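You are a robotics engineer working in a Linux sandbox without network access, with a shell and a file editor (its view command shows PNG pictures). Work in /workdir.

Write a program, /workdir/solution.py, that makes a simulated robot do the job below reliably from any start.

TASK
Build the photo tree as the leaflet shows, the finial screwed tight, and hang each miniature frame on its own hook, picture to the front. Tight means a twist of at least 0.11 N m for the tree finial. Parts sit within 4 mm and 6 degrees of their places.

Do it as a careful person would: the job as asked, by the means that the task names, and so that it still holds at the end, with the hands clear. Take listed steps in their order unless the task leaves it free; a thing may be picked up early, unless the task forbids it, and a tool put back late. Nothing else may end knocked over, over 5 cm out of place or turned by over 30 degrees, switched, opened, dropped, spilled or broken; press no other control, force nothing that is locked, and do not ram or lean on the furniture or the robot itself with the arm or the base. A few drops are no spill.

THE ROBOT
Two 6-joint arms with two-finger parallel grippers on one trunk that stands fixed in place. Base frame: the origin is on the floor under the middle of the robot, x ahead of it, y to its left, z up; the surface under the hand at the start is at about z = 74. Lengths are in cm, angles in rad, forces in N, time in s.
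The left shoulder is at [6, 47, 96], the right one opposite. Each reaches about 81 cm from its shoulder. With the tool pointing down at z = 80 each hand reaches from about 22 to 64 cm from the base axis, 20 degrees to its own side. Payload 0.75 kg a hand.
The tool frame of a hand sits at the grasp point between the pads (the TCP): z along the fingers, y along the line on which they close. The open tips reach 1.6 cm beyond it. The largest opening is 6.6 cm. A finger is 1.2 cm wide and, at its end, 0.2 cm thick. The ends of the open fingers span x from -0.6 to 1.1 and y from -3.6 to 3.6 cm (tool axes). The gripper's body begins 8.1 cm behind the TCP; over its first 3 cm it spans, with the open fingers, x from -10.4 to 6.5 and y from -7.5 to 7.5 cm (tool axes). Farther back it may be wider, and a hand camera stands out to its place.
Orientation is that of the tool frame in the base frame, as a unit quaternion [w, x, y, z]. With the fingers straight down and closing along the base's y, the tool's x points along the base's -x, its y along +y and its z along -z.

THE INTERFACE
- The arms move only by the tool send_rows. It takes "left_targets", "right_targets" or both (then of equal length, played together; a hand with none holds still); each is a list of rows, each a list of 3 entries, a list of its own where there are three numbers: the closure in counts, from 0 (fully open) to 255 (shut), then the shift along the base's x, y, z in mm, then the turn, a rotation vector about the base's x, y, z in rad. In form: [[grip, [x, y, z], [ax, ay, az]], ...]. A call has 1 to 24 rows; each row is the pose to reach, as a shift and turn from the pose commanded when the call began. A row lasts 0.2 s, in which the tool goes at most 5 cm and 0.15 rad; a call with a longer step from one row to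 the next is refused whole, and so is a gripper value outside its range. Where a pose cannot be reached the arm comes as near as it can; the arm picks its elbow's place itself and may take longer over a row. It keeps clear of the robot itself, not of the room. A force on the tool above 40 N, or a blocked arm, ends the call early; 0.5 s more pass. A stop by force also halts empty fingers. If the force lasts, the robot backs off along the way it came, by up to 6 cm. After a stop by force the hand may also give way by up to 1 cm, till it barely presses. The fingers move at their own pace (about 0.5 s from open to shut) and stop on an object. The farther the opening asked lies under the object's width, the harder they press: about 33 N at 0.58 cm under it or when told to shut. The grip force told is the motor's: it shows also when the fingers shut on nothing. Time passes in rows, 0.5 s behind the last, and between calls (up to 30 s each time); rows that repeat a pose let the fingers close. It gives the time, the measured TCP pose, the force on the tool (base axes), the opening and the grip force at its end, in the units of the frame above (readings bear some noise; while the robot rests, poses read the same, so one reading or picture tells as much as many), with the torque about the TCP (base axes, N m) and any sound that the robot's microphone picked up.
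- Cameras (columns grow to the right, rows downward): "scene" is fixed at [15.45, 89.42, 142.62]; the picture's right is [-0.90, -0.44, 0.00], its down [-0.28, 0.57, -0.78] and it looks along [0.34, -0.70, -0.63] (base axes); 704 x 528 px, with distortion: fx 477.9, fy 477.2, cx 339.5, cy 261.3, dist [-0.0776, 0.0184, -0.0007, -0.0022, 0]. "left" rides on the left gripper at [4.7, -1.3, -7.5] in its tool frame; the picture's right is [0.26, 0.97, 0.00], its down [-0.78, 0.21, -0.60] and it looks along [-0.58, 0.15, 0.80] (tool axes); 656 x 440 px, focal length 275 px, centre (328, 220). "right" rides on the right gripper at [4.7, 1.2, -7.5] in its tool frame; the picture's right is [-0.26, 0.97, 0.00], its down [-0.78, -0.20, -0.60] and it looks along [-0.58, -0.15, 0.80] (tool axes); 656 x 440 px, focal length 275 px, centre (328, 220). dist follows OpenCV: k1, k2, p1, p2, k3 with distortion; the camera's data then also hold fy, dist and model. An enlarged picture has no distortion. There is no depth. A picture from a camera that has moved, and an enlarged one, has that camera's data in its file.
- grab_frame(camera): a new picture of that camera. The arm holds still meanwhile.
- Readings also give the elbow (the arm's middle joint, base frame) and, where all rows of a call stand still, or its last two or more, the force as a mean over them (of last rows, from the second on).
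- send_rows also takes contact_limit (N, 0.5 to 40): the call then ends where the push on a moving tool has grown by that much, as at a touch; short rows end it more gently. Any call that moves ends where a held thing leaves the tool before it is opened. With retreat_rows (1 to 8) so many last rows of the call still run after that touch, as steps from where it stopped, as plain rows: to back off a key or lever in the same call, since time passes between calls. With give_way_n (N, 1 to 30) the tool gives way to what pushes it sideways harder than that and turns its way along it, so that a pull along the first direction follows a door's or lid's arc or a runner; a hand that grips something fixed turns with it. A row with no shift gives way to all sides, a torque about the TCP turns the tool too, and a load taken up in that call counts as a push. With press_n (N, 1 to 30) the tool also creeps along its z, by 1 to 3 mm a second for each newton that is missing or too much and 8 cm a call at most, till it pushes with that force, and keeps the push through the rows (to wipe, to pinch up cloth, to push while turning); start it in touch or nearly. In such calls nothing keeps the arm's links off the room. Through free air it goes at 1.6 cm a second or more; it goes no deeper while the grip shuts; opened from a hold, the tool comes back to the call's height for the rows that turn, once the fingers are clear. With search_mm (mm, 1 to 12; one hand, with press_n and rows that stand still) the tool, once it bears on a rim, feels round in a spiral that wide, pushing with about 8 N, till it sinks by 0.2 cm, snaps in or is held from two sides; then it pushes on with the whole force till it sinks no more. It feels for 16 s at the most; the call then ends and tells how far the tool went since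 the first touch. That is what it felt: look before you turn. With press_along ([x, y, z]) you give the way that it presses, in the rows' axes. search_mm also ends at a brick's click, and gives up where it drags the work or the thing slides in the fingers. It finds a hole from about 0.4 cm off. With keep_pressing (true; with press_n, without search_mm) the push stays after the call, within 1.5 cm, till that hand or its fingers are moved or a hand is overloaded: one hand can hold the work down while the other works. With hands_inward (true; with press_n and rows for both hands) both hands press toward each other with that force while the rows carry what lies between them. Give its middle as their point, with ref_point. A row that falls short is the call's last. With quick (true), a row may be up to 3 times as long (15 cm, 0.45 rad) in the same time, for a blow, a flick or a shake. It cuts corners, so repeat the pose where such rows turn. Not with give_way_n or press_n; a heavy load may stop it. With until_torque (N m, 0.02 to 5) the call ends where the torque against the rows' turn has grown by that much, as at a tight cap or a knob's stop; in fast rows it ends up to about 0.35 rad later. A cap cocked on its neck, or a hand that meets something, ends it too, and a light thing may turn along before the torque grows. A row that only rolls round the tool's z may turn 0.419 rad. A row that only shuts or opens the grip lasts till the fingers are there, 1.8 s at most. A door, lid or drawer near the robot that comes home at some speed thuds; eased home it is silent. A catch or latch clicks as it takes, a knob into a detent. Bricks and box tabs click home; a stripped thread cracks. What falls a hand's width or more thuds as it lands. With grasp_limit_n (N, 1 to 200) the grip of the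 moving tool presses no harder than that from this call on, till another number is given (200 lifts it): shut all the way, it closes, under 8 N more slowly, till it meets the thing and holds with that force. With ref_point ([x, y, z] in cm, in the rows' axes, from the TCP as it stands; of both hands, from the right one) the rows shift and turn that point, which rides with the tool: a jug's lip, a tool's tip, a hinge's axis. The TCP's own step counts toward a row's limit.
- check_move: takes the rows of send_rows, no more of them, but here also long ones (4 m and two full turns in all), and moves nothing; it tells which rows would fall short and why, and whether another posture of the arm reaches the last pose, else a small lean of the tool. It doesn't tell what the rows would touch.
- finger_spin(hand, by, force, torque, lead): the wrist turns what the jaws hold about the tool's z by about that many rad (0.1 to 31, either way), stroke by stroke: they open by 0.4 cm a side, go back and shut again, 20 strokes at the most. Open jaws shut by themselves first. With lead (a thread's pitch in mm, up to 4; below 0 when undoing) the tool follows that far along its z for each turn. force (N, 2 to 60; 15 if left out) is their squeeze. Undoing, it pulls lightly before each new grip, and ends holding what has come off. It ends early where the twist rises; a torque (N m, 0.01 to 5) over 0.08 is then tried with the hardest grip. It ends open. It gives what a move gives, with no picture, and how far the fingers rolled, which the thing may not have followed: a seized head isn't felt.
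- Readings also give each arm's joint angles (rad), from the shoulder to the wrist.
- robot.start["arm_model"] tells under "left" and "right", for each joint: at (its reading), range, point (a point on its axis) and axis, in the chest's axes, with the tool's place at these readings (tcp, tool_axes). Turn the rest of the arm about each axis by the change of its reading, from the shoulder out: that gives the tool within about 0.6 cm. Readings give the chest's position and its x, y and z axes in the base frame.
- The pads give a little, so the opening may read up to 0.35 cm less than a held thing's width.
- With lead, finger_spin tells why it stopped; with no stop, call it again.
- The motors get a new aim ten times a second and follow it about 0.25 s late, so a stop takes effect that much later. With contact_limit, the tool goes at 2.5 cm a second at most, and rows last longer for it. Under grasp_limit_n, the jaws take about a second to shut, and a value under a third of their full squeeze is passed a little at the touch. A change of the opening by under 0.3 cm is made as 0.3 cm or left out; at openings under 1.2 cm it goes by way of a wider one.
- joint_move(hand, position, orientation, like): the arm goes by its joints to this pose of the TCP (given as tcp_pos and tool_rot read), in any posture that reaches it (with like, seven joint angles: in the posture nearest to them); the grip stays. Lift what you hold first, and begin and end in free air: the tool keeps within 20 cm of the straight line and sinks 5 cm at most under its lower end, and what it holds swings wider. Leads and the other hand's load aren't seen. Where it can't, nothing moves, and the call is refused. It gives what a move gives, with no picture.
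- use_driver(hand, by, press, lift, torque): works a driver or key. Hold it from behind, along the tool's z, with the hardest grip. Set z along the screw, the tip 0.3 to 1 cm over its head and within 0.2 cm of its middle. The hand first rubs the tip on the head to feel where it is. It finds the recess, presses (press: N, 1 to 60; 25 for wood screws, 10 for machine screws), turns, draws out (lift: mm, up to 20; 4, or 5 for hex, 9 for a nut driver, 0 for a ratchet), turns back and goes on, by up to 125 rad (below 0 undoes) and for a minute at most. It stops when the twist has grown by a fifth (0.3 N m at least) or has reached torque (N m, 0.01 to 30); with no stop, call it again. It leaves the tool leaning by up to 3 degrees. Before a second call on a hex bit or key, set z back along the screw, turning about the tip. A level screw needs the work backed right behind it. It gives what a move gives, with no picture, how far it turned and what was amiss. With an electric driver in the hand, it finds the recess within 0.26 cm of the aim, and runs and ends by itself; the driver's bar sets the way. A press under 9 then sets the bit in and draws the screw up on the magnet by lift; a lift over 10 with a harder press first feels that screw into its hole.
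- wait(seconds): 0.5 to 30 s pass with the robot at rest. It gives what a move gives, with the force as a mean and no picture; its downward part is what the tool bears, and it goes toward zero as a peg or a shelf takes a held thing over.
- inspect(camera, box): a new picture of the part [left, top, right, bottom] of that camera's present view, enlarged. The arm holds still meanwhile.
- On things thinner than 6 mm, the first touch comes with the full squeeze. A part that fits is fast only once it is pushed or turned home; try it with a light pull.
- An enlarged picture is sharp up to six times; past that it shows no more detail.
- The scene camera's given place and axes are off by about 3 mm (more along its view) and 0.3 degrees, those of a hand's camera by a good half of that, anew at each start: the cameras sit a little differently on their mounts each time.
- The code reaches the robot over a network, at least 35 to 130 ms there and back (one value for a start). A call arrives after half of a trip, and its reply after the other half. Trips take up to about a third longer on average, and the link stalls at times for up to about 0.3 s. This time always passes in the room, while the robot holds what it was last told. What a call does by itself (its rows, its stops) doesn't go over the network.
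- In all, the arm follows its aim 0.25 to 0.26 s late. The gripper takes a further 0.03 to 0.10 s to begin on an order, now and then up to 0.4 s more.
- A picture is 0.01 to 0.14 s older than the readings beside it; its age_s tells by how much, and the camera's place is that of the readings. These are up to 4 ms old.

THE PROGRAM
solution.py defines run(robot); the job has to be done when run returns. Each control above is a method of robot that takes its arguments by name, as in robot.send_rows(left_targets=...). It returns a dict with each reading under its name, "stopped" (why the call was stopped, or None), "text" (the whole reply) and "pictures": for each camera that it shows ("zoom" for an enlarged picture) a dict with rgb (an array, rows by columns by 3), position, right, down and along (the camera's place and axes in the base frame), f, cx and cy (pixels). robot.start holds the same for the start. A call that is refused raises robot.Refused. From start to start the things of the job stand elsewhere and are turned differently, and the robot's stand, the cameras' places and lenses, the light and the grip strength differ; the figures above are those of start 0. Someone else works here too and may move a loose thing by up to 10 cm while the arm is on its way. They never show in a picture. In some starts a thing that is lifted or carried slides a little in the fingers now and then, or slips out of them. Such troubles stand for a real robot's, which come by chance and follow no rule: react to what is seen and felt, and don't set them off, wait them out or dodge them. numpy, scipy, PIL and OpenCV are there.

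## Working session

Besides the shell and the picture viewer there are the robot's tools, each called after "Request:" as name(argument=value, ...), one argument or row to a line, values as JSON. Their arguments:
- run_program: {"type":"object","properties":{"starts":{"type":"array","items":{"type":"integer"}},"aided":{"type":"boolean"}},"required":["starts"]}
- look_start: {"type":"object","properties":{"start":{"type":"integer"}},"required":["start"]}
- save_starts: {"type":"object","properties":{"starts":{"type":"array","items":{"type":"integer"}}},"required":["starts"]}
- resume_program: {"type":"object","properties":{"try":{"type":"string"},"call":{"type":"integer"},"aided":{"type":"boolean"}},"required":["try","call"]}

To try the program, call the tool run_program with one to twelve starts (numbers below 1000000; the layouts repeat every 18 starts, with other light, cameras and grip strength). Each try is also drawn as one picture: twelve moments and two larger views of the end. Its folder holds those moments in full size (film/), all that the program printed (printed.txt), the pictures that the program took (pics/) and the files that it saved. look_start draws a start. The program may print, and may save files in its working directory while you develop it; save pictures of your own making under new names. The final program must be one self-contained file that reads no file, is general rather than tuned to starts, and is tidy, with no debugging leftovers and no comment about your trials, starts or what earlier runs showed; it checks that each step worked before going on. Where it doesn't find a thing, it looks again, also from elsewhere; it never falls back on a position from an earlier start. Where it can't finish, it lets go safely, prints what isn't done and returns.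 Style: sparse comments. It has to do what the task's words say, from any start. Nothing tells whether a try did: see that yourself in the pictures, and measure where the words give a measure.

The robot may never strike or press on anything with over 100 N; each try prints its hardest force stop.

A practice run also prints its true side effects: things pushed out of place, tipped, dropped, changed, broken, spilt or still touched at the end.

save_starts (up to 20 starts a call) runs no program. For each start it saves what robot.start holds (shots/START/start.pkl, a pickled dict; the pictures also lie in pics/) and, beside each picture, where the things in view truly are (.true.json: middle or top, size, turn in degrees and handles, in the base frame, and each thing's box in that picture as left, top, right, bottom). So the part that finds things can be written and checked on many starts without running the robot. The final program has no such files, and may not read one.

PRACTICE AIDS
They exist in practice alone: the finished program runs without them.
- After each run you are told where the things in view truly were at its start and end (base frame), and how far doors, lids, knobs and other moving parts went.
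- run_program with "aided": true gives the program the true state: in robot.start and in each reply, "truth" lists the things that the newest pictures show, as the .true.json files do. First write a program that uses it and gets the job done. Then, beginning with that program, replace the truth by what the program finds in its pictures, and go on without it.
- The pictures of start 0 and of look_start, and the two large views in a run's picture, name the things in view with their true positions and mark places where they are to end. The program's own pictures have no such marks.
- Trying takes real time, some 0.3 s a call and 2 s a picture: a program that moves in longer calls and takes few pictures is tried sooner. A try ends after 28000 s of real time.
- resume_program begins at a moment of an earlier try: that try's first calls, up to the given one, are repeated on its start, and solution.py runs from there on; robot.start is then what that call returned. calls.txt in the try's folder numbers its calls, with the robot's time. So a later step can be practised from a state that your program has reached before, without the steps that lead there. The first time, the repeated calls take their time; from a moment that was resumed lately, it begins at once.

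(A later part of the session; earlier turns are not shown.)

Request:
run_program(
  starts=[72,74,77,78,79,80,81,82,83,85],
)

```text
start 72: the program ran to its end; ended at 1345 s after 947 calls; force stops 0; side effects: none; picture: runs/050_start72/film.png
truly, at the start (base frame, cm): plain trunk piece middle [61.2, 31.0, 79.1], turned -88.0 degrees; long branch middle [37.6, 46.3, 76.3], turned 91.0 degrees; plain trunk piece middle [54.2, 30.8, 79.1], turned -88.0 degrees; middle branch middle [54.4, 43.5, 77.5], turned 2.0 degrees; threaded trunk piece middle [47.2, 30.6, 78.8], turned -88.0 degrees; short branch middle [71.1, 34.3, 75.7], turned 53.0 degrees; title plate middle [44.1, -26.5, 76.0], turned -95.0 degrees; red miniature frame middle [52.6, -27.2, 78.6], turned -95.0 degrees; blue miniature frame middle [61.8, -19.7, 78.6], turned -95.0 degrees; green miniature frame middle [51.9, -35.5, 78.6], turned -95.0 degrees; yellow miniature frame middle [61.1, -28.0, 78.6], turned -95.0 degrees; white miniature frame middle [60.4, -36.2, 78.6], turned -95.0 degrees; purple miniature frame middle [53.3, -19.0, 78.6], turned -95.0 degrees; tree finial middle [41.6, 21.9, 75.6], turned 24.0 degrees; tree foot middle [55.0, 7.0, 75.8], turned -90.0 degrees
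truly, at the end (base frame, cm): plain trunk piece middle [38.0, 8.5, 88.0], turned -68.0 degrees; long branch middle [37.2, 8.2, 84.0], turned -71.0 degrees; plain trunk piece middle [38.0, 8.5, 80.5], turned -72.0 degrees; middle branch middle [37.1, 8.2, 91.5], turned -70.0 degrees; threaded trunk piece middle [37.9, 8.5, 95.2], turned -69.0 degrees; short branch middle [37.1, 8.2, 99.0], turned -70.0 degrees; title plate middle [34.0, 7.4, 76.6], turned -75.0 degrees; red miniature frame middle [32.2, 21.4, 81.5], turned -71.0 degrees; blue miniature frame middle [41.2, -5.2, 81.5], turned -71.0 degrees; green miniature frame middle [33.6, 17.0, 89.0], turned -70.0 degrees; yellow miniature frame middle [40.0, -0.9, 89.0], turned -70.0 degrees; white miniature frame middle [35.0, 12.7, 96.5], turned -70.0 degrees; purple miniature frame middle [38.4, 3.3, 96.5], turned -70.0 degrees; tree finial middle [37.9, 8.5, 100.0], turned 66.0 degrees; branch board middle [50.4, 40.2, 75.4], turned -89.0 degrees; tree foot middle [38.0, 8.5, 75.8], turned -75.0 degrees

start 74: the program ran to its end; ended at 1534 s after 968 calls; force stops 0; side effects: none; picture: runs/050_start74/film.png
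truly, at the start (base frame, cm): plain trunk piece middle [54.3, 17.1, 79.1], turned -95.0 degrees; long branch middle [48.8, 40.2, 76.2], turned -11.0 degrees; plain trunk piece middle [47.3, 17.7, 79.1], turned -95.0 degrees; middle branch middle [48.9, 30.2, 77.5], turned -5.0 degrees; threaded trunk piece middle [40.4, 18.3, 78.8], turned -95.0 degrees; short branch middle [55.1, 6.3, 75.7], turned -174.0 degrees; title plate middle [39.1, -37.4, 76.0], turned -101.0 degrees; red miniature frame middle [47.5, -39.0, 78.6], turned -101.0 degrees; blue miniature frame middle [57.4, -32.4, 78.6], turned -101.0 degrees; green miniature frame middle [45.9, -47.1, 78.6], turned -101.0 degrees; yellow miniature frame middle [55.8, -40.5, 78.6], turned -101.0 degrees; white miniature frame middle [54.3, -48.7, 78.6], turned -101.0 degrees; purple miniature frame middle [49.0, -30.8, 78.6], turned -101.0 degrees; tree finial middle [36.3, 22.9, 76.1], turned -116.0 degrees; miniature board middle [46.5, -38.8, 74.8], turned -101.0 degrees; tree foot middle [50.0, -8.0, 75.8], turned -90.0 degrees
truly, at the end (base frame, cm): plain trunk piece middle [37.1, 7.8, 80.5], turned -70.0 degrees; long branch middle [36.2, 7.5, 84.0], turned -68.0 degrees; plain trunk piece middle [37.1, 7.8, 88.0], turned -68.0 degrees; middle branch middle [36.2, 7.5, 91.5], turned -67.0 degrees; threaded trunk piece middle [37.0, 7.8, 95.2], turned -65.0 degrees; short branch middle [36.2, 7.5, 99.0], turned -68.0 degrees; title plate middle [33.2, 6.5, 76.6], turned -70.0 degrees; red miniature frame middle [30.7, 20.3, 81.5], turned -68.0 degrees; blue miniature frame middle [41.1, -5.6, 81.5], turned -68.0 degrees; green miniature frame middle [32.1, 16.0, 89.0], turned -64.0 degrees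; yellow miniature frame middle [39.5, -1.5, 89.0], turned -67.0 degrees; white miniature frame middle [34.0, 12.0, 96.5], turned -65.0 degrees; purple miniature frame middle [37.8, 2.7, 96.5], turned -68.0 degrees; tree finial middle [37.0, 7.8, 100.0], turned -165.0 degrees; miniature board middle [46.7, -39.0, 74.8], turned -101.0 degrees; branch board middle [44.6, 27.5, 75.4], turned -95.0 degrees

start 77: the program ran to its end; ended at 1436 s after 1003 calls; force stops 0; side effects: none; picture: runs/050_start77/film.png
truly, at the start (base frame, cm): plain trunk piece middle [56.4, 27.0, 79.1], turned -85.0 degrees; long branch middle [44.4, 44.7, 77.5], turned 5.0 degrees; plain trunk piece middle [49.4, 26.4, 79.1], turned -85.0 degrees; middle branch middle [48.9, 39.0, 77.5], turned 5.0 degrees; threaded trunk piece middle [42.4, 25.8, 78.8], turned -85.0 degrees; short branch middle [65.3, 15.6, 75.7], turned 45.0 degrees; title plate middle [39.2, -31.8, 76.0], turned -92.0 degrees; red miniature frame middle [47.7, -32.2, 78.6], turned -92.0 degrees; blue miniature frame middle [56.5, -24.2, 78.6], turned -92.0 degrees; green miniature frame middle [47.3, -40.5, 78.6], turned -92.0 degrees; yellow miniature frame middle [56.2, -32.5, 78.6], turned -92.0 degrees; white miniature frame middle [55.8, -40.8, 78.6], turned -92.0 degrees; purple miniature frame middle [48.0, -23.9, 78.6], turned -92.0 degrees; tree finial middle [43.1, 33.4, 76.1], turned 168.0 degrees; tree foot middle [50.0, 2.0, 75.8], turned -90.0 degrees; miniature board middle [46.7, -32.1, 74.8], turned -92.0 degrees
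truly, at the end (base frame, cm): plain trunk piece middle [37.9, 8.6, 80.5], turned -70.0 degrees; long branch middle [37.1, 8.3, 84.0], turned -70.0 degrees; plain trunk piece middle [37.9, 8.6, 88.0], turned -66.0 degrees; middle branch middle [37.0, 8.2, 91.5], turned -67.0 degrees; threaded trunk piece middle [37.9, 8.6, 95.2], turned -67.0 degrees; short branch middle [37.0, 8.3, 99.0], turned -68.0 degrees; title plate middle [34.0, 7.0, 76.6], turned -69.0 degrees; red miniature frame middle [32.1, 21.4, 81.5], turned -71.0 degrees; blue miniature frame middle [41.4, -5.0, 81.5], turned -70.0 degrees; green miniature frame middle [32.9, 16.8, 89.0], turned -67.0 degrees; yellow miniature frame middle [40.4, -0.6, 89.0], turned -68.0 degrees; white miniature frame middle [34.8, 12.8, 96.5], turned -69.0 degrees; purple miniature frame middle [38.5, 3.5, 96.5], turned -69.0 degrees; tree finial middle [37.8, 8.6, 100.0], turned -160.0 degrees; branch board middle [45.2, 35.6, 75.4], turned -85.0 degrees; miniature board middle [47.0, -32.1, 74.8], turned -92.0 degrees

start 78: the program ran to its end; ended at 628 s after 395 calls; force stops 0; side effects: none; picture: runs/050_start78/film.png
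truly, at the start (base frame, cm): plain trunk piece middle [62.6, 17.3, 79.1], turned -94.0 degrees; long branch middle [53.5, 36.6, 77.5], turned -4.0 degrees; plain trunk piece middle [55.6, 17.8, 79.1], turned -94.0 degrees; middle branch middle [57.0, 30.3, 77.5], turned -4.0 degrees; threaded trunk piece middle [48.6, 18.3, 78.8], turned -94.0 degrees; short branch middle [68.7, 11.5, 75.7], turned 97.0 degrees; title plate middle [42.7, -35.6, 76.0], turned -87.0 degrees; red miniature frame middle [51.2, -35.2, 78.6], turned -87.0 degrees; blue miniature frame middle [59.3, -26.6, 78.6], turned -87.0 degrees; green miniature frame middle [51.5, -43.5, 78.6], turned -87.0 degrees; yellow miniature frame middle [59.6, -34.9, 78.6], turned -87.0 degrees; white miniature frame middle [60.0, -43.1, 78.6], turned -87.0 degrees; purple miniature frame middle [50.8, -27.0, 78.6], turned -87.0 degrees; tree finial middle [39.8, 19.7, 76.1], turned 14.0 degrees; miniature board middle [50.2, -35.3, 74.8], turned -87.0 degrees; tree foot middle [55.0, -3.0, 75.8], turned -90.0 degrees
truly, at the end (base frame, cm): plain trunk piece middle [37.5, 7.6, 88.0], turned -69.0 degrees; long branch middle [36.7, 7.3, 84.0], turned -69.0 degrees; plain trunk piece middle [37.5, 7.6, 80.5], turned -70.0 degrees; middle branch middle [36.7, 7.3, 91.5], turned -69.0 degrees; threaded trunk piece middle [37.6, 7.6, 95.2], turned -69.0 degrees; short branch middle [76.5, 11.8, 75.7], turned 97.0 degrees; title plate middle [42.7, -35.6, 76.0], turned -87.0 degrees; red miniature frame middle [51.2, -35.2, 78.6], turned -87.0 degrees; blue miniature frame middle [59.3, -26.6, 78.6], turned -87.0 degrees; green miniature frame middle [51.5, -43.5, 78.6], turned -87.0 degrees; yellow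 miniature frame middle [59.6, -34.9, 78.6], turned -87.0 degrees; white miniature frame middle [60.0, -43.1, 78.6], turned -87.0 degrees; purple miniature frame middle [50.8, -27.0, 78.6], turned -87.0 degrees; tree finial middle [39.8, 19.7, 76.1], turned 15.0 degrees; miniature board middle [50.2, -35.3, 74.8], turned -87.0 degrees; tree foot middle [37.5, 7.6, 75.8], turned -70.0 degrees
Not done: short, plate, finial, red, blue, green, yellow, white, purple

start 79: the program ran to its end; ended at 1281 s after 875 calls; force stops 0; side effects: none; picture: runs/050_start79/film.png
truly, at the start (base frame, cm): plain trunk piece middle [56.6, 27.5, 79.1], turned -84.0 degrees; long branch middle [45.3, 52.2, 75.0], turned 178.0 degrees; plain trunk piece middle [49.6, 26.8, 79.1], turned -84.0 degrees; middle branch middle [48.9, 39.4, 77.5], turned 6.0 degrees; threaded trunk piece middle [42.7, 26.1, 78.8], turned -84.0 degrees; short branch middle [61.1, 33.3, 76.3], turned 174.0 degrees; title plate middle [37.6, -29.5, 76.0], turned -93.0 degrees; red miniature frame middle [46.0, -29.9, 78.6], turned -93.0 degrees; blue miniature frame middle [55.0, -22.1, 78.6], turned -93.0 degrees; green miniature frame middle [45.6, -38.2, 78.6], turned -93.0 degrees; yellow miniature frame middle [54.5, -30.3, 78.6], turned -93.0 degrees; white miniature frame middle [54.1, -38.6, 78.6], turned -93.0 degrees; purple miniature frame middle [46.5, -21.6, 78.6], turned -93.0 degrees; tree finial middle [36.7, 24.3, 76.1], turned 51.0 degrees; miniature board middle [45.0, -29.8, 74.8], turned -93.0 degrees; tree foot middle [50.0, 2.0, 75.8], turned -90.0 degrees
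truly, at the end (base frame, cm): plain trunk piece middle [38.3, 8.7, 80.5], turned -68.0 degrees; long branch middle [37.5, 8.4, 84.0], turned -69.0 degrees; plain trunk piece middle [38.3, 8.7, 88.0], turned -68.0 degrees; middle branch middle [37.5, 8.4, 91.5], turned -70.0 degrees; threaded trunk piece middle [38.3, 8.7, 95.2], turned -68.0 degrees; short branch middle [37.4, 8.4, 99.0], turned -70.0 degrees; title plate middle [34.4, 7.2, 76.6], turned -69.0 degrees; red miniature frame middle [32.2, 21.4, 81.5], turned -69.0 degrees; blue miniature frame middle [42.2, -4.8, 81.5], turned -69.0 degrees; green miniature frame middle [33.9, 17.2, 89.0], turned -70.0 degrees; yellow miniature frame middle [40.5, -0.6, 89.0], turned -70.0 degrees; white miniature frame middle [35.3, 13.0, 96.5], turned -69.0 degrees; purple miniature frame middle [38.7, 3.6, 96.5], turned -70.0 degrees; tree finial middle [38.2, 8.7, 100.0], turned 84.0 degrees; branch board middle [45.3, 35.9, 75.4], turned -84.0 degrees; miniature board middle [45.3, -29.9, 74.8], turned -93.0 degrees

start 80: the program ran to its end; ended at 1389 s after 984 calls; force stops 0; side effects: none; picture: runs/050_start80/film.png
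truly, at the start (base frame, cm): plain trunk piece middle [53.7, 27.3, 79.1], turned -84.0 degrees; long branch middle [41.2, 44.6, 77.5], turned 6.0 degrees; plain trunk piece middle [46.7, 26.5, 79.1], turned -84.0 degrees; middle branch middle [45.8, 39.1, 77.5], turned 6.0 degrees; threaded trunk piece middle [39.8, 25.7, 78.8], turned -84.0 degrees; short branch middle [62.5, 24.3, 75.7], turned 39.0 degrees; title plate middle [33.9, -22.7, 76.0], turned -100.0 degrees; red miniature frame middle [42.3, -24.2, 78.6], turned -100.0 degrees; blue miniature frame middle [52.1, -17.6, 78.6], turned -100.0 degrees; green miniature frame middle [40.8, -32.4, 78.6], turned -100.0 degrees; yellow miniature frame middle [50.6, -25.8, 78.6], turned -100.0 degrees; white miniature frame middle [49.1, -34.0, 78.6], turned -100.0 degrees; purple miniature frame middle [43.8, -16.1, 78.6], turned -100.0 degrees; tree finial middle [33.7, 33.9, 76.1], turned -176.0 degrees; miniature board middle [41.3, -24.1, 74.8], turned -100.0 degrees; tree foot middle [45.0, 7.0, 75.8], turned -90.0 degrees
truly, at the end (base frame, cm): plain trunk piece middle [38.1, 8.8, 80.5], turned -69.0 degrees; long branch middle [37.3, 8.4, 84.0], turned -69.0 degrees; plain trunk piece middle [38.1, 8.8, 88.0], turned -65.0 degrees; middle branch middle [37.3, 8.4, 91.5], turned -68.0 degrees; threaded trunk piece middle [38.1, 8.8, 95.2], turned -63.0 degrees; short branch middle [37.3, 8.4, 99.0], turned -67.0 degrees; title plate middle [34.2, 7.3, 76.6], turned -69.0 degrees; red miniature frame middle [31.9, 21.4, 81.5], turned -69.0 degrees; blue miniature frame middle [41.9, -4.8, 81.5], turned -69.0 degrees; green miniature frame middle [33.3, 17.1, 89.0], turned -68.0 degrees; yellow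 miniature frame middle [40.4, -0.5, 89.0], turned -68.0 degrees; white miniature frame middle [34.9, 12.9, 96.5], turned -66.0 degrees; purple miniature frame middle [38.9, 3.6, 96.5], turned -66.0 degrees; tree finial middle [38.1, 8.8, 100.0], turned -96.0 degrees; branch board middle [42.2, 35.6, 75.4], turned -84.0 degrees; miniature board middle [41.4, -24.3, 74.8], turned -100.0 degrees

start 81: the program ran to its end; ended at 1335 s after 883 calls; force stops 0; side effects: none; picture: runs/050_start81/film.png
truly, at the start (base frame, cm): plain trunk piece middle [54.8, 20.2, 79.1], turned -101.0 degrees; long branch middle [48.1, 40.5, 77.5], turned -11.0 degrees; plain trunk piece middle [47.9, 21.6, 79.1], turned -101.0 degrees; middle branch middle [50.9, 33.8, 77.5], turned -11.0 degrees; threaded trunk piece middle [41.1, 22.9, 78.8], turned -101.0 degrees; short branch middle [54.1, 27.1, 77.5], turned -11.0 degrees; title plate middle [36.6, -30.9, 76.0], turned -101.0 degrees; red miniature frame middle [45.0, -32.6, 78.6], turned -101.0 degrees; blue miniature frame middle [54.9, -26.1, 78.6], turned -101.0 degrees; green miniature frame middle [43.4, -40.7, 78.6], turned -101.0 degrees; yellow miniature frame middle [53.3, -34.2, 78.6], turned -101.0 degrees; white miniature frame middle [51.7, -42.4, 78.6], turned -101.0 degrees; purple miniature frame middle [46.6, -24.4, 78.6], turned -101.0 degrees; tree finial middle [34.5, 24.9, 76.1], turned 93.0 degrees; miniature board middle [44.0, -32.4, 74.8], turned -101.0 degrees; tree foot middle [50.0, -3.0, 75.8], turned -90.0 degrees
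truly, at the end (base frame, cm): plain trunk piece middle [38.1, 8.7, 80.5], turned -71.0 degrees; long branch middle [37.2, 8.4, 84.0], turned -71.0 degrees; plain trunk piece middle [38.1, 8.7, 88.0], turned -71.0 degrees; middle branch middle [37.3, 8.4, 91.5], turned -72.0 degrees; threaded trunk piece middle [38.1, 8.7, 95.2], turned -70.0 degrees; short branch middle [37.2, 8.4, 99.0], turned -74.0 degrees; title plate middle [34.2, 7.4, 76.6], turned -71.0 degrees; red miniature frame middle [32.5, 21.6, 81.5], turned -71.0 degrees; blue miniature frame middle [41.6, -4.9, 81.5], turned -71.0 degrees; green miniature frame middle [33.9, 17.3, 89.0], turned -70.0 degrees; yellow miniature frame middle [39.9, -0.8, 89.0], turned -76.0 degrees; white miniature frame middle [35.5, 13.1, 96.5], turned -74.0 degrees; purple miniature frame middle [38.3, 3.5, 96.5], turned -74.0 degrees; tree finial middle [38.1, 8.7, 100.0], turned -31.0 degrees; miniature board middle [43.9, -32.5, 74.8], turned -101.0 degrees; branch board middle [46.2, 31.6, 75.4], turned -101.0 degrees

start 82: the program ran to its end; ended at 1366 s after 928 calls; force stops 0; side effects: none; picture: runs/050_start82/film.png
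truly, at the start (base frame, cm): plain trunk piece middle [55.8, 28.4, 79.1], turned -94.0 degrees; long branch middle [46.2, 50.2, 76.3], turned -33.0 degrees; plain trunk piece middle [48.8, 28.9, 79.1], turned -94.0 degrees; middle branch middle [38.2, 34.8, 76.3], turned 175.0 degrees; threaded trunk piece middle [41.8, 29.5, 78.8], turned -94.0 degrees; short branch middle [57.3, 22.4, 75.7], turned 169.0 degrees; title plate middle [36.6, -31.4, 76.0], turned -95.0 degrees; red miniature frame middle [45.0, -32.2, 78.6], turned -95.0 degrees; blue miniature frame middle [54.2, -24.7, 78.6], turned -95.0 degrees; green miniature frame middle [44.3, -40.5, 78.6], turned -95.0 degrees; yellow miniature frame middle [53.5, -32.9, 78.6], turned -95.0 degrees; white miniature frame middle [52.8, -41.2, 78.6], turned -95.0 degrees; purple miniature frame middle [45.8, -23.9, 78.6], turned -95.0 degrees; tree finial middle [36.2, 21.6, 75.5], turned 67.0 degrees; miniature board middle [44.0, -32.1, 74.8], turned -95.0 degrees; tree foot middle [50.0, 2.0, 75.8], turned -90.0 degrees
truly, at the end (base frame, cm): plain trunk piece middle [38.0, 8.2, 88.0], turned -70.0 degrees; long branch middle [37.2, 7.9, 84.0], turned -70.0 degrees; plain trunk piece middle [38.0, 8.3, 80.5], turned -70.0 degrees; middle branch middle [37.2, 8.0, 91.5], turned -73.0 degrees; threaded trunk piece middle [38.0, 8.2, 95.2], turned -68.0 degrees; short branch middle [37.1, 7.9, 99.0], turned -71.0 degrees; title plate middle [34.0, 6.9, 76.6], turned -70.0 degrees; red miniature frame middle [31.9, 20.9, 81.5], turned -70.0 degrees; blue miniature frame middle [41.6, -5.3, 81.5], turned -70.0 degrees; green miniature frame middle [33.9, 16.9, 89.0], turned -73.0 degrees; yellow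 miniature frame middle [39.6, -1.2, 89.0], turned -75.0 degrees; white miniature frame middle [35.2, 12.6, 96.5], turned -72.0 degrees; purple miniature frame middle [38.2, 3.1, 96.5], turned -72.0 degrees; tree finial middle [38.0, 8.2, 100.0], turned 102.0 degrees; miniature board middle [44.1, -32.0, 74.8], turned -95.0 degrees; branch board middle [46.1, 38.7, 75.4], turned -94.0 degrees

start 83: the program ran to its end; ended at 714 s after 449 calls; force stops 0; side effects: none; picture: runs/050_start83/film.png
truly, at the start (base frame, cm): plain trunk piece middle [54.9, 20.9, 79.1], turned -93.0 degrees; long branch middle [45.3, 40.0, 77.5], turned -3.0 degrees; plain trunk piece middle [47.9, 21.2, 79.1], turned -93.0 degrees; middle branch middle [49.0, 33.8, 77.5], turned -3.0 degrees; threaded trunk piece middle [40.9, 21.6, 78.8], turned -93.0 degrees; short branch middle [61.4, 20.2, 75.7], turned -78.0 degrees; title plate middle [37.8, -32.5, 76.0], turned -96.0 degrees; red miniature frame middle [46.2, -33.4, 78.6], turned -96.0 degrees; blue miniature frame middle [55.5, -26.0, 78.6], turned -96.0 degrees; green miniature frame middle [45.4, -41.6, 78.6], turned -96.0 degrees; yellow miniature frame middle [54.7, -34.2, 78.6], turned -96.0 degrees; white miniature frame middle [53.8, -42.5, 78.6], turned -96.0 degrees; purple miniature frame middle [47.1, -25.1, 78.6], turned -96.0 degrees; tree finial middle [50.9, 15.3, 75.5], turned -173.0 degrees; tree foot middle [50.0, -3.0, 75.8], turned -90.0 degrees; miniature board middle [45.2, -33.3, 74.8], turned -96.0 degrees
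truly, at the end (base frame, cm): plain trunk piece middle [37.6, 9.3, 88.0], turned -70.0 degrees; long branch middle [36.8, 9.0, 84.0], turned -71.0 degrees; plain trunk piece middle [37.6, 9.3, 80.5], turned -70.0 degrees; middle branch middle [36.8, 9.0, 91.5], turned -72.0 degrees; threaded trunk piece middle [37.6, 9.2, 95.2], turned -70.0 degrees; short branch middle [36.8, 8.9, 99.0], turned -70.0 degrees; title plate middle [36.8, -52.9, 74.2], turned -34.0 degrees; red miniature frame middle [46.3, -33.4, 78.6], turned -96.0 degrees; blue miniature frame middle [55.6, -26.0, 78.6], turned -96.0 degrees; green miniature frame middle [45.4, -41.6, 78.6], turned -96.0 degrees; yellow miniature frame middle [54.8, -34.2, 78.6], turned -96.0 degrees; white miniature frame middle [53.9, -42.5, 78.6], turned -96.0 degrees; purple miniature frame middle [47.2, -25.1, 78.6], turned -96.0 degrees; tree finial middle [50.9, 15.3, 75.5], turned -173.0 degrees; branch board middle [44.6, 30.9, 75.4], turned -93.0 degrees; miniature board middle [45.3, -33.3, 74.8], turned -96.0 degrees
Not done: plate, finial, red, blue, green, yellow, white, purple

start 85: the program ran to its end; ended at 1699 s after 1148 calls; force stops 0; side effects: none; picture: runs/050_start85/film.png
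truly, at the start (base frame, cm): plain trunk piece middle [60.1, 19.2, 79.1], turned -95.0 degrees; long branch middle [50.0, 45.6, 75.0], turned -174.0 degrees; plain trunk piece middle [53.1, 19.8, 79.1], turned -95.0 degrees; middle branch middle [54.7, 32.4, 77.5], turned -5.0 degrees; threaded trunk piece middle [46.1, 20.4, 78.8], turned -95.0 degrees; short branch middle [68.3, 20.8, 75.0], turned 80.0 degrees; title plate middle [42.1, -40.6, 76.0], turned -93.0 degrees; red miniature frame middle [50.6, -41.0, 78.6], turned -93.0 degrees; blue miniature frame middle [59.5, -33.1, 78.6], turned -93.0 degrees; green miniature frame middle [50.2, -49.3, 78.6], turned -93.0 degrees; yellow miniature frame middle [59.1, -41.4, 78.6], turned -93.0 degrees; white miniature frame middle [58.7, -49.7, 78.6], turned -93.0 degrees; purple miniature frame middle [51.0, -32.7, 78.6], turned -93.0 degrees; tree finial middle [41.4, 21.2, 76.1], turned -152.0 degrees; miniature board middle [49.6, -41.0, 74.8], turned -93.0 degrees; tree foot middle [55.0, -8.0, 75.8], turned -90.0 degrees
truly, at the end (base frame, cm): plain trunk piece middle [37.1, 7.6, 88.0], turned -69.0 degrees; long branch middle [36.2, 7.3, 84.0], turned -69.0 degrees; plain trunk piece middle [37.1, 7.6, 80.5], turned -70.0 degrees; middle branch middle [36.2, 7.3, 91.5], turned -71.0 degrees; threaded trunk piece middle [37.0, 7.6, 95.2], turned -67.0 degrees; short branch middle [36.2, 7.3, 99.0], turned -70.0 degrees; title plate middle [33.0, 6.3, 76.6], turned -70.0 degrees; red miniature frame middle [30.7, 20.2, 81.5], turned -69.0 degrees; blue miniature frame middle [40.7, -6.0, 81.5], turned -69.0 degrees; green miniature frame middle [32.6, 16.1, 89.0], turned -71.0 degrees; yellow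 miniature frame middle [39.0, -1.7, 89.0], turned -71.0 degrees; white miniature frame middle [34.0, 11.8, 96.5], turned -70.0 degrees; purple miniature frame middle [37.4, 2.5, 96.5], turned -70.0 degrees; tree finial middle [37.0, 7.6, 100.0], turned 143.0 degrees; miniature board middle [49.6, -41.1, 74.8], turned -92.0 degrees; branch board middle [50.3, 29.6, 75.4], turned -95.0 degrees
```

```bash
cd /workdir; ls runs/050_start78 runs/050_start83; tail -40 runs/050_start78/calls.txt | cut -c1-200; echo; tail -60 runs/050_start83/calls.txt | cut -c1-200
```

```text
runs/050_start78:
calls.txt
film
film.png
pics
printed.txt
solution.py

runs/050_start83:
calls.txt
film
film.png
pics
printed.txt
solution.py
356 541.7 s inspect
357 547.9 s send_rows
358 547.9 s grab_frame
359 548.4 s inspect
360 548.9 s inspect
361 549.4 s grab_frame
362 549.9 s inspect
363 550.3 s inspect
364 550.7 s grab_frame
365 551.3 s inspect
366 551.7 s inspect
367 557.6 s send_rows
368 558.5 s send_rows
369 559.8 s joint_move
370 559.9 s inspect
371 560.5 s inspect
372 560.9 s inspect
373 561.3 s inspect
374 562.8 s inspect
375 574.0 s inspect
376 574.7 s inspect
377 575.0 s inspect
378 583.1 s inspect
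379 583.7 s inspect
380 584.1 s inspect
381 592.8 s inspect
382 593.5 s inspect
383 593.7 s inspect
384 601.8 s inspect
385 602.5 s inspect
386 602.8 s inspect
387 610.5 s inspect
388 611.2 s inspect
389 611.5 s inspect
390 618.5 s inspect
391 619.2 s inspect
392 619.5 s inspect
393 626.7 s inspect
394 627.3 s inspect
395 627.7 s inspect

390 579.5 s inspect
391 581.7 s send_rows
392 581.8 s grab_frame
393 582.2 s inspect
394 582.5 s inspect
395 584.5 s send_rows
396 586.1 s send_rows
397 588.3 s send_rows
398 588.4 s grab_frame
399 588.9 s inspect
400 595.6 s send_rows
401 598.0 s send_rows
402 598.0 s grab_frame
403 598.5 s inspect
404 600.5 s send_rows
405 602.3 s send_rows
406 604.1 s send_rows
407 605.2 s send_rows
408 607.2 s send_rows
409 607.3 s grab_frame
410 607.8 s inspect
411 608.6 s grab_frame
412 609.1 s inspect
413 609.8 s grab_frame
414 610.4 s inspect
415 614.5 s send_rows
416 615.7 s joint_move
417 619.9 s send_rows
418 621.2 s joint_move
419 621.2 s inspect
420 621.9 s inspect
421 622.2 s inspect
422 622.7 s inspect
423 624.2 s inspect
424 625.7 s joint_move
425 630.0 s send_rows
426 630.0 s inspect
427 646.8 s send_rows
428 648.0 s joint_move
429 648.1 s inspect
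430 648.7 s inspect
431 649.0 s inspect
432 659.7 s inspect
433 660.4 s inspect
434 660.8 s inspect
435 671.1 s inspect
436 671.7 s inspect
437 672.1 s inspect
438 682.4 s inspect
439 683.0 s inspect
440 683.4 s inspect
441 692.9 s inspect
442 693.5 s inspect
443 693.9 s inspect
444 703.4 s inspect
445 704.1 s inspect
446 704.4 s inspect
447 713.4 s inspect
448 714.0 s inspect
449 714.3 s inspect
```

View /workdir/runs/050_start78/film.png

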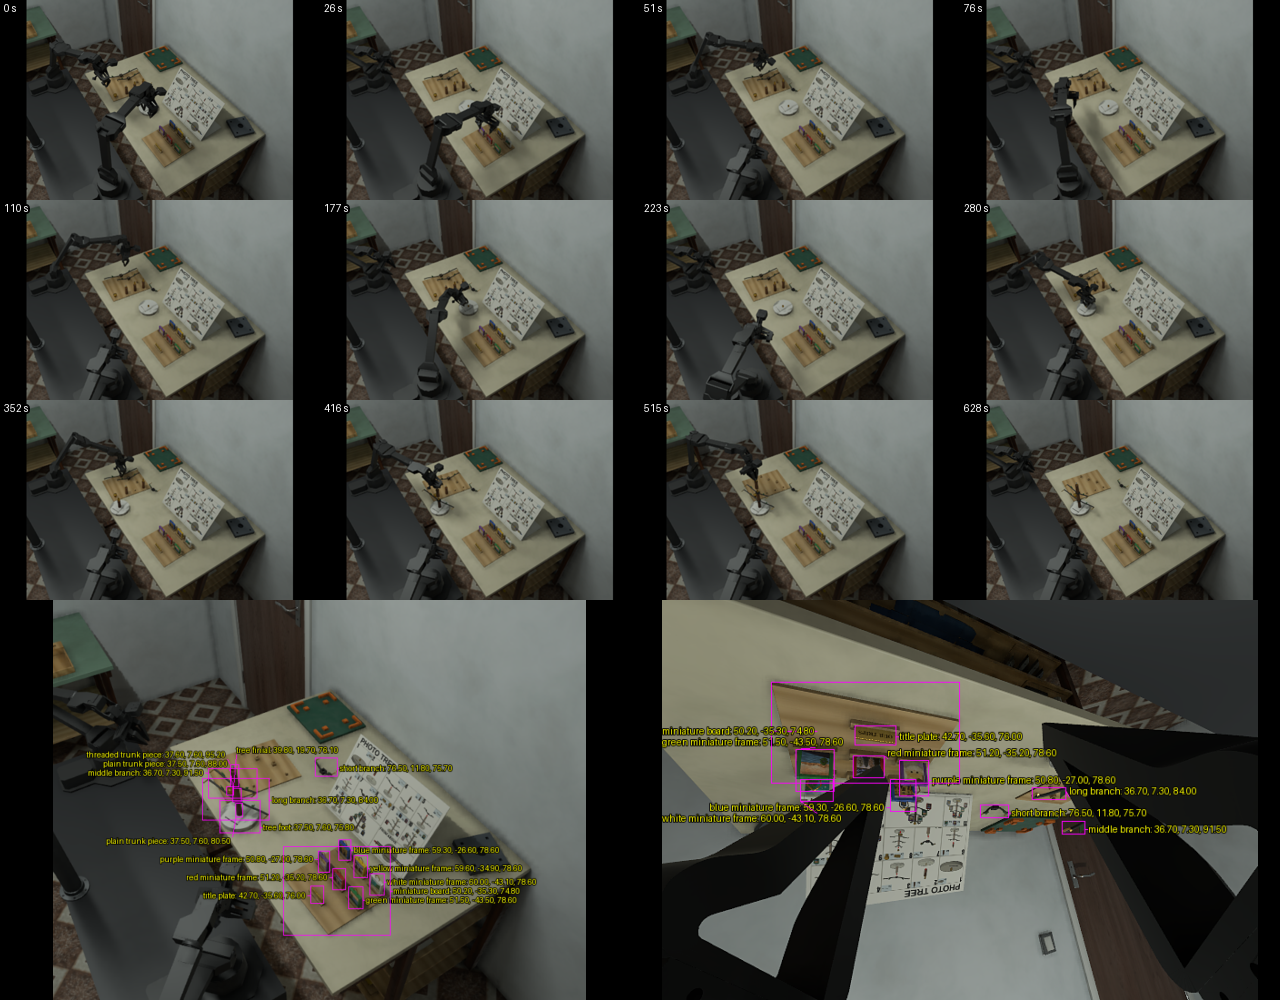

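View /workdir/runs/050_start83/film.png

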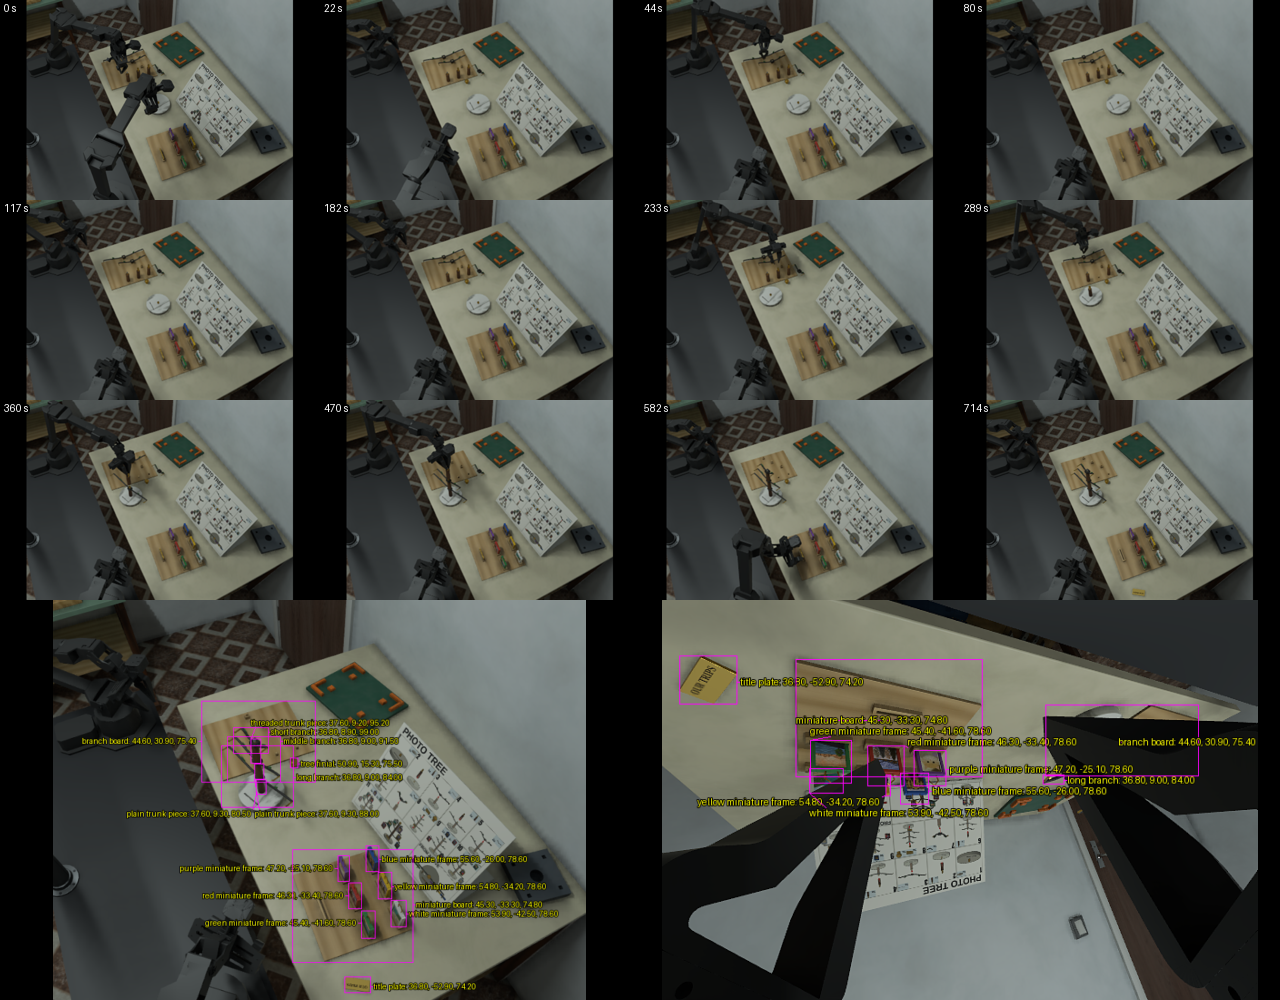

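```bash
cd /workdir; wc -l src/*.py; cat src/h_plan.py
```

```text
   137 src/a_geom.py
   147 src/b_models.py
    99 src/c_parts.py
    93 src/d_state.py
   197 src/e_vision.py
   123 src/e_wide.py
   314 src/f_arm.py
   253 src/g_site.py
   230 src/h_plan.py
   263 src/i_find.py
   725 src/j_job.py
  2581 total
# ---------------------------------------------------------------- grasps and where parts may rest

BACK_OFF = 4.5


def backed(T, distance):
    """Tool poses drawn back from a grasp. Near the table they rise steeply, as the robot's platform may be behind."""
    up = (Z - T[..., :3, 1] * T[..., 2:3, 1]) * 2 * (T[..., 2:3, 3] < TABLE + 7)
    out = T.copy()
    out[..., :3, 3] += distance * unit(up - T[..., :3, 2])
    return out


class Grasp:
    """A tool pose in a part's axes. A positive pitch puts the hand's camera on the lower side."""

    def __init__(self, point, closing, down, pitch, width, cost, spare=1.6, pinch=PINCH, firm=True):
        self.T = pointing(point, down, closing) @ turn(Y, -pitch) @ pose(-pinch)
        self.width, self.cost, self.wide, self.firm = width, cost, min(width + spare, OPEN), firm


class Berth:
    """A seat, in its owner's axes, with the shifts that lead a part from there into free air."""

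    def __init__(self, kind, owner, seat, way, cost=0.0, depth=0.0, pivot=None):
        self.kind, self.owner, self.seat, self.shifts, self.cost, self.depth = kind, owner, seat, way, cost, depth
        self.pivot, self.back = pivot, 2.6 if kind == "stud" else BACK_OFF

    @property
    def base(self):
        return plumb(self.owner.T, self.pivot)

    @property
    def T(self):
        return self.base @ self.seat

    @property
    def way(self):
        return [self.base @ pose(d) @ self.seat for d in self.shifts]


def peg(owner, seat, depth, cost=0.0):
    return Berth("peg", owner, seat, [Z * (depth + 2.0)], cost, depth)


def stud(trunk):
    """The finial slides half way down its stud before the thread takes."""
    return Berth("stud", trunk, shift(z=TRUNK_TOP + HUB_TOP + 0.5), [Z * 2.0], depth=0.5)


def hook(branch, side):
    x, z = KNOTS[branch.name][-1]
    prong, way = np.array([side * x, -1.3, z]), [Z * 1.05, np.array([0, -3.4, 1.05])]
    return Berth("hook", branch, pose(prong - Z * 7.415), way, pivot=prong)


def around(axis, start, step=15):
    return [rot(axis * a * DEG) @ start for a in range(0, 360, step)]


def makeshifts(points, closings, width):
    """Grasps from all sides. They serve to move a part that lies badly to where it can be taken properly."""
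    return [Grasp(point, way * c, down, 0, width, 4.5, 1.3, firm=False) for point, c in itertools.product(points, closings)
            for way in (-1, 1) for down in around(c, pointing(point, c)[:3, 0], 12)]


def trunk_grasps(part):
    low = 6.56 if part.model is THREADED_TRUNK else 7.05
    out = [Grasp(Z * (low + np.cos((abs(p) - 45) * DEG) * 0.71), c, -Z, p, 0.9, abs(p - 25) / 25)
           for c in around(Z, X, 90) for p in range(-45, 61, 10)]
    if tilt_of(part.T) > 30:
        across = unit(cross(part.T[2, :3], Z))
        out += makeshifts([Z * 5.2, Z * 3.5, Z * 1.2], [rot(Z * a * DEG) @ across for a in (-20, 0, 20)], 2.05)
    return out


def branch_grasps(part):
    out = [Grasp(Z * 0.78, c, -Z, p, 2.19, abs(p - 5) / 25) for c in (Y, -Y) for p in range(-50, 51, 10)]
    out += [Grasp(Z * 0.78, rot(Z * a * DEG) @ c, -Z, p, 2.4, 4, 1.9, firm=False)
            for c in (Y, -Y) for a in (-20, 20) for p in range(-50, 51, 10)]
    out += makeshifts([(0, -0.6, 0.6), (0, 0.6, 0.6)], [Z], HUB_TOP)
    # The hub's cheeks, beside the rods.
    for side, c, angle in itertools.product((-1, 1), (X, -X), np.arange(-84, 85, 12) * DEG):
        sin, cos = np.sin(angle), np.cos(angle)
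        point = (0, side * (1 + abs(sin) + cos) / 2, 0.6 + 0.2 * sin)
        out.append(Grasp(point, c, (0, -side * cos, -sin), 0, 2.19, 4, 1.3))
    (x0, z0), (x1, z1), (x, z) = KNOTS[part.name]
    for side in (-1, 1):
        if part.name == "short":
            # Its leaf lies on the rod, so the fingers must close nearly across the leaf.
            along = unit(np.array([side * (x1 - x0), 0, z1 - z0]))
            out += makeshifts([(side * (x0 + x1) / 2, 0, (z0 + z1) / 2)], [rot(along * a * DEG) @ Y for a in (-16, 0, 16)], 0.69)
            out += makeshifts([(side * x, -1.25, z)], [rot(Y * a * DEG) @ X for a in (-30, -15, 0, 15, 30)], 0.38)
        else:
            along = unit(np.array([side * (x0 - 0.9), 0, z0 - 0.6]))
            out += makeshifts([(side * (x0 / 2 + 0.65), 0, z0 / 2 + 0.3)], around(along, Y, 20)[:9], 0.69)
    return out


def finial_grasps(part):
    start = unit(cross(part.T[2, :3], Z)) if tilt_of(part.T) > 20 else X
    return makeshifts([Z * 1.5], [Z], 3.0) + [Grasp(Z * 2.0, c, -Z, p, 2.56, min(abs(p) / 15, 2), pinch=Z * 0.7)
                                              for c in around(Z, start, 30) for p in range(-180, 180, 6)]


def edge_grasps(height, width, cost):
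    return [Grasp(Z * height, -way * X, -Z, way * p, width, cost + min(abs(p - 40) / 40, 2) + (way < 0) * 0.5)
            for way in (1, -1) for p in range(-180, 180, 6)]


def frame_grasps(part):
    out = edge_grasps(4.6, 5.2, 0) + edge_grasps(3.6, 5.2, 0.5)
    if part.tumbled:
        out += makeshifts([Z * 1.2], [X], 5.2) + makeshifts(grid((-1.9, 1.9), [0], [2.9]), [Z], 5.8)
        out += makeshifts(grid((-1.9, 1.9), [0], (0.8, 5.0)), [Y], 0.92)
    return out


def plate_grasps(part):
    out = [Grasp((x, 0, 2.15), c, -Z, p, 0.36, 1.5) for x in (-2, 0, 2) for c in (Y, -Y) for p in range(-45, 46, 15)]
    if part.tumbled:
        out += makeshifts(grid((-2.2, 0, 2.2), [0], [1.4]), [Z], 2.8) + makeshifts(grid((-2.2, 2.2), [0], (0.65, 2.15)), [Y], 0.36)
    return edge_grasps(2.05, 6.0, 0) + out


def foot_grasps(part):
    sides = [(c, 0.9, 0) for c in around(Z, X, 90)] + [(c, 1.2, 6) for c in around(Z, unit(X + Y), 90)]
    return [Grasp(Z * 2.85, c, -Z, p, width, cost + abs(p) / 30, firm=not cost) for c, width, cost in sides for p in range(-40, 61, 10)]


def grasps_of(part):
    """The grasps for a part as it lies, raised a little where the fingertips would reach under it.

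    Those cost more that have failed, or from which the hand's camera sees the part edge on."""
    kinds = {"trunk": trunk_grasps, "branch": branch_grasps, "finial": finial_grasps, "frame": frame_grasps,
             "plate": plate_grasps, "foot": foot_grasps}
    grasps, up = kinds[part.kind](part), part.T[2, :3]
    floor = (part.model.points @ up).min() + 0.14
    for grasp in grasps:
        lack = floor - (apply(grasp.T, finger_model(round(grasp.wide, 1)).points) @ up).min()
        if 0 < lack < 0.65:
            grasp.T, grasp.cost = pose(up * lack) @ grasp.T, grasp.cost + 4 * lack
        eye = apply(grasp.T, HAND_EYE)
        aside = {"finial": norm(eye[:2]), "frame": abs(eye[1]), "plate": abs(eye[1])}.get(part.kind, np.inf)
        grasp.cost += 6 * (aside < 3) + 3 * sum(abs(T - grasp.T).max() < 0.3 for T in part.failed)
    return grasps


class Planner:
    """Finds the grasps and resting places by which a part gets from where it is to one of its goals."""

    def __init__(self, site, part, holder=None):
        self.part, self.holder = part, holder
        self.rooms = {arm: Room(site, arm, [part]) for arm in site.arms}
        for arm, room in self.rooms.items():
            other = site.other(arm)
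            room.other = other.balls(other.rest if other is holder else other.parked())
        self.options = list(itertools.product(site.arms, filter(self.fits, grasps_of(part))))
        if holder:
            self.options.append((holder, holder.grasp))
            holder.grasp.T = inv(part.local)

    def fits(self, grasp):
        cloud = apply(inv(grasp.T), self.part.model.cloud)
        shapes = ((finger_model(round(grasp.wide, 1)), 0.08), (finger_model(round(grasp.width, 1)), -0.25), (palm_model(1), 0.08))
        return all(model.clearance(cloud, 1) >= least for model, least in shapes)

    def rough(self, berth):
        """The cost of each grasp at this berth, from reach and the table alone."""
        cost = np.empty(len(self.options))
        for arm in self.rooms:
            mine = np.array([a is arm for a, _ in self.options])
            G = np.array([g.T for a, g in self.options if a is arm])
            tool = berth.T @ G
            strain = np.max([arm.strain(T) for T in (tool, backed(tool, berth.back), berth.way[-1] @ G)], 0).min(-1)
            up, wide = tool[:, 2, :3], np.array([g.wide for a, g in self.options if a is arm])
            lowest = np.minimum((up @ palm_model(arm.side).points.T).min(1) - 0.4,
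                                (up @ finger_model(0.0).points.T).min(1) - abs(up[:, 1]) * wide / 2) + tool[:, 2, 3]
            cost[mine] = np.where((lowest > TABLE - 0.1) & (up[:, 2] < 0.55), strain + 6 * np.maximum(tool[:, 2, 2], 0), np.inf)
        return cost + berth.cost + [g.cost / 2 + 16 * (berth.kind != "table" and not g.firm) for _, g in self.options]

    def squeeze(self, berth, arm, grasp):
        """The added cost for tight room at this berth, infinite where the hand does not fit."""
        room, tool = self.rooms[arm], berth.T @ grasp.T
        wide, shut = finger_model(round(grasp.wide, 1)), finger_model(round(grasp.width, 1))
        tips, body, held = 0.6, 1.5, arm is self.holder and grasp is arm.grasp
        poses, cloud = [(wide, backed(tool, back)) for back in (0, 1, 2, berth.back)], apply(berth.T, self.part.model.cloud)
        if not held and any(wide.clearance(apply(inv(T), cloud), 1) < 0.08 for _, T in poses):
            return np.inf
        for a, b in zip([berth.T] + berth.way, berth.way):
            poses += [(shut, (a + (b - a) * t) @ grasp.T) for t in (0.5, 1)]
        tools = np.array([T for _, T in poses])
        if np.isinf(arm.strain(tools).max(0)).all():
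            return np.inf
        for (model, T), angles in zip(poses, arm.angles(tools)):
            tips, body = min(tips, room.clearance(model, T, 0.6)), min(body, room.body(angles[0], 1.5))
            if tips < 0.08 - 0.15 * held or body < 0.25 - 0.15 * held:
                return np.inf
        return 3 * (0.6 - tips) + 2 * (1.5 - body)

    def plan(self, start, goals, stops=(), hops=1):
        """The first arm and grasp, the berth to bring the part to, and the whole cost. None if there is no way."""
        berths = ([start] if start else []) + list(goals) + list(stops)
        first, last = int(bool(start)), int(bool(start)) + len(goals)
        cost, checked = np.array([self.rough(b) for b in berths]), set()
        held = np.r_[np.full(len(self.options) - 1, np.inf), 0]
        for _ in range(1500):
            taken, left = [cost[0] if start else held], []
            for _ in range(hops):
                left.append(taken[-1] + cost)
                arrival = left[-1][last:].min(1, initial=np.inf)[:, None] + 4
                taken.append((arrival + cost[last:]).min(0, initial=np.inf))
            hop = int(np.argmin([total[first:last].min() for total in left]))
            b = first + left[hop][first:last].min(1).argmin()
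            if not np.isfinite(left[hop][b].min()):
                return None
            edges, whole = [], left[hop][b].min()
            for k in range(hop, -1, -1):
                g, target = left[k][b].argmin(), b
                b = last + (left[k - 1][last:].min(1) + cost[last:, g]).argmin() if k else 0
                edges += [(target, g)] + ([(b, g)] if k or start else [])
            fresh = [edge for edge in edges if edge not in checked]
            if not fresh:
                return *self.options[g], berths[target], whole
            for b, g in fresh:
                cost[b, g] += self.squeeze(berths[b], *self.options[g])
                checked.add((b, g))
        return None
```

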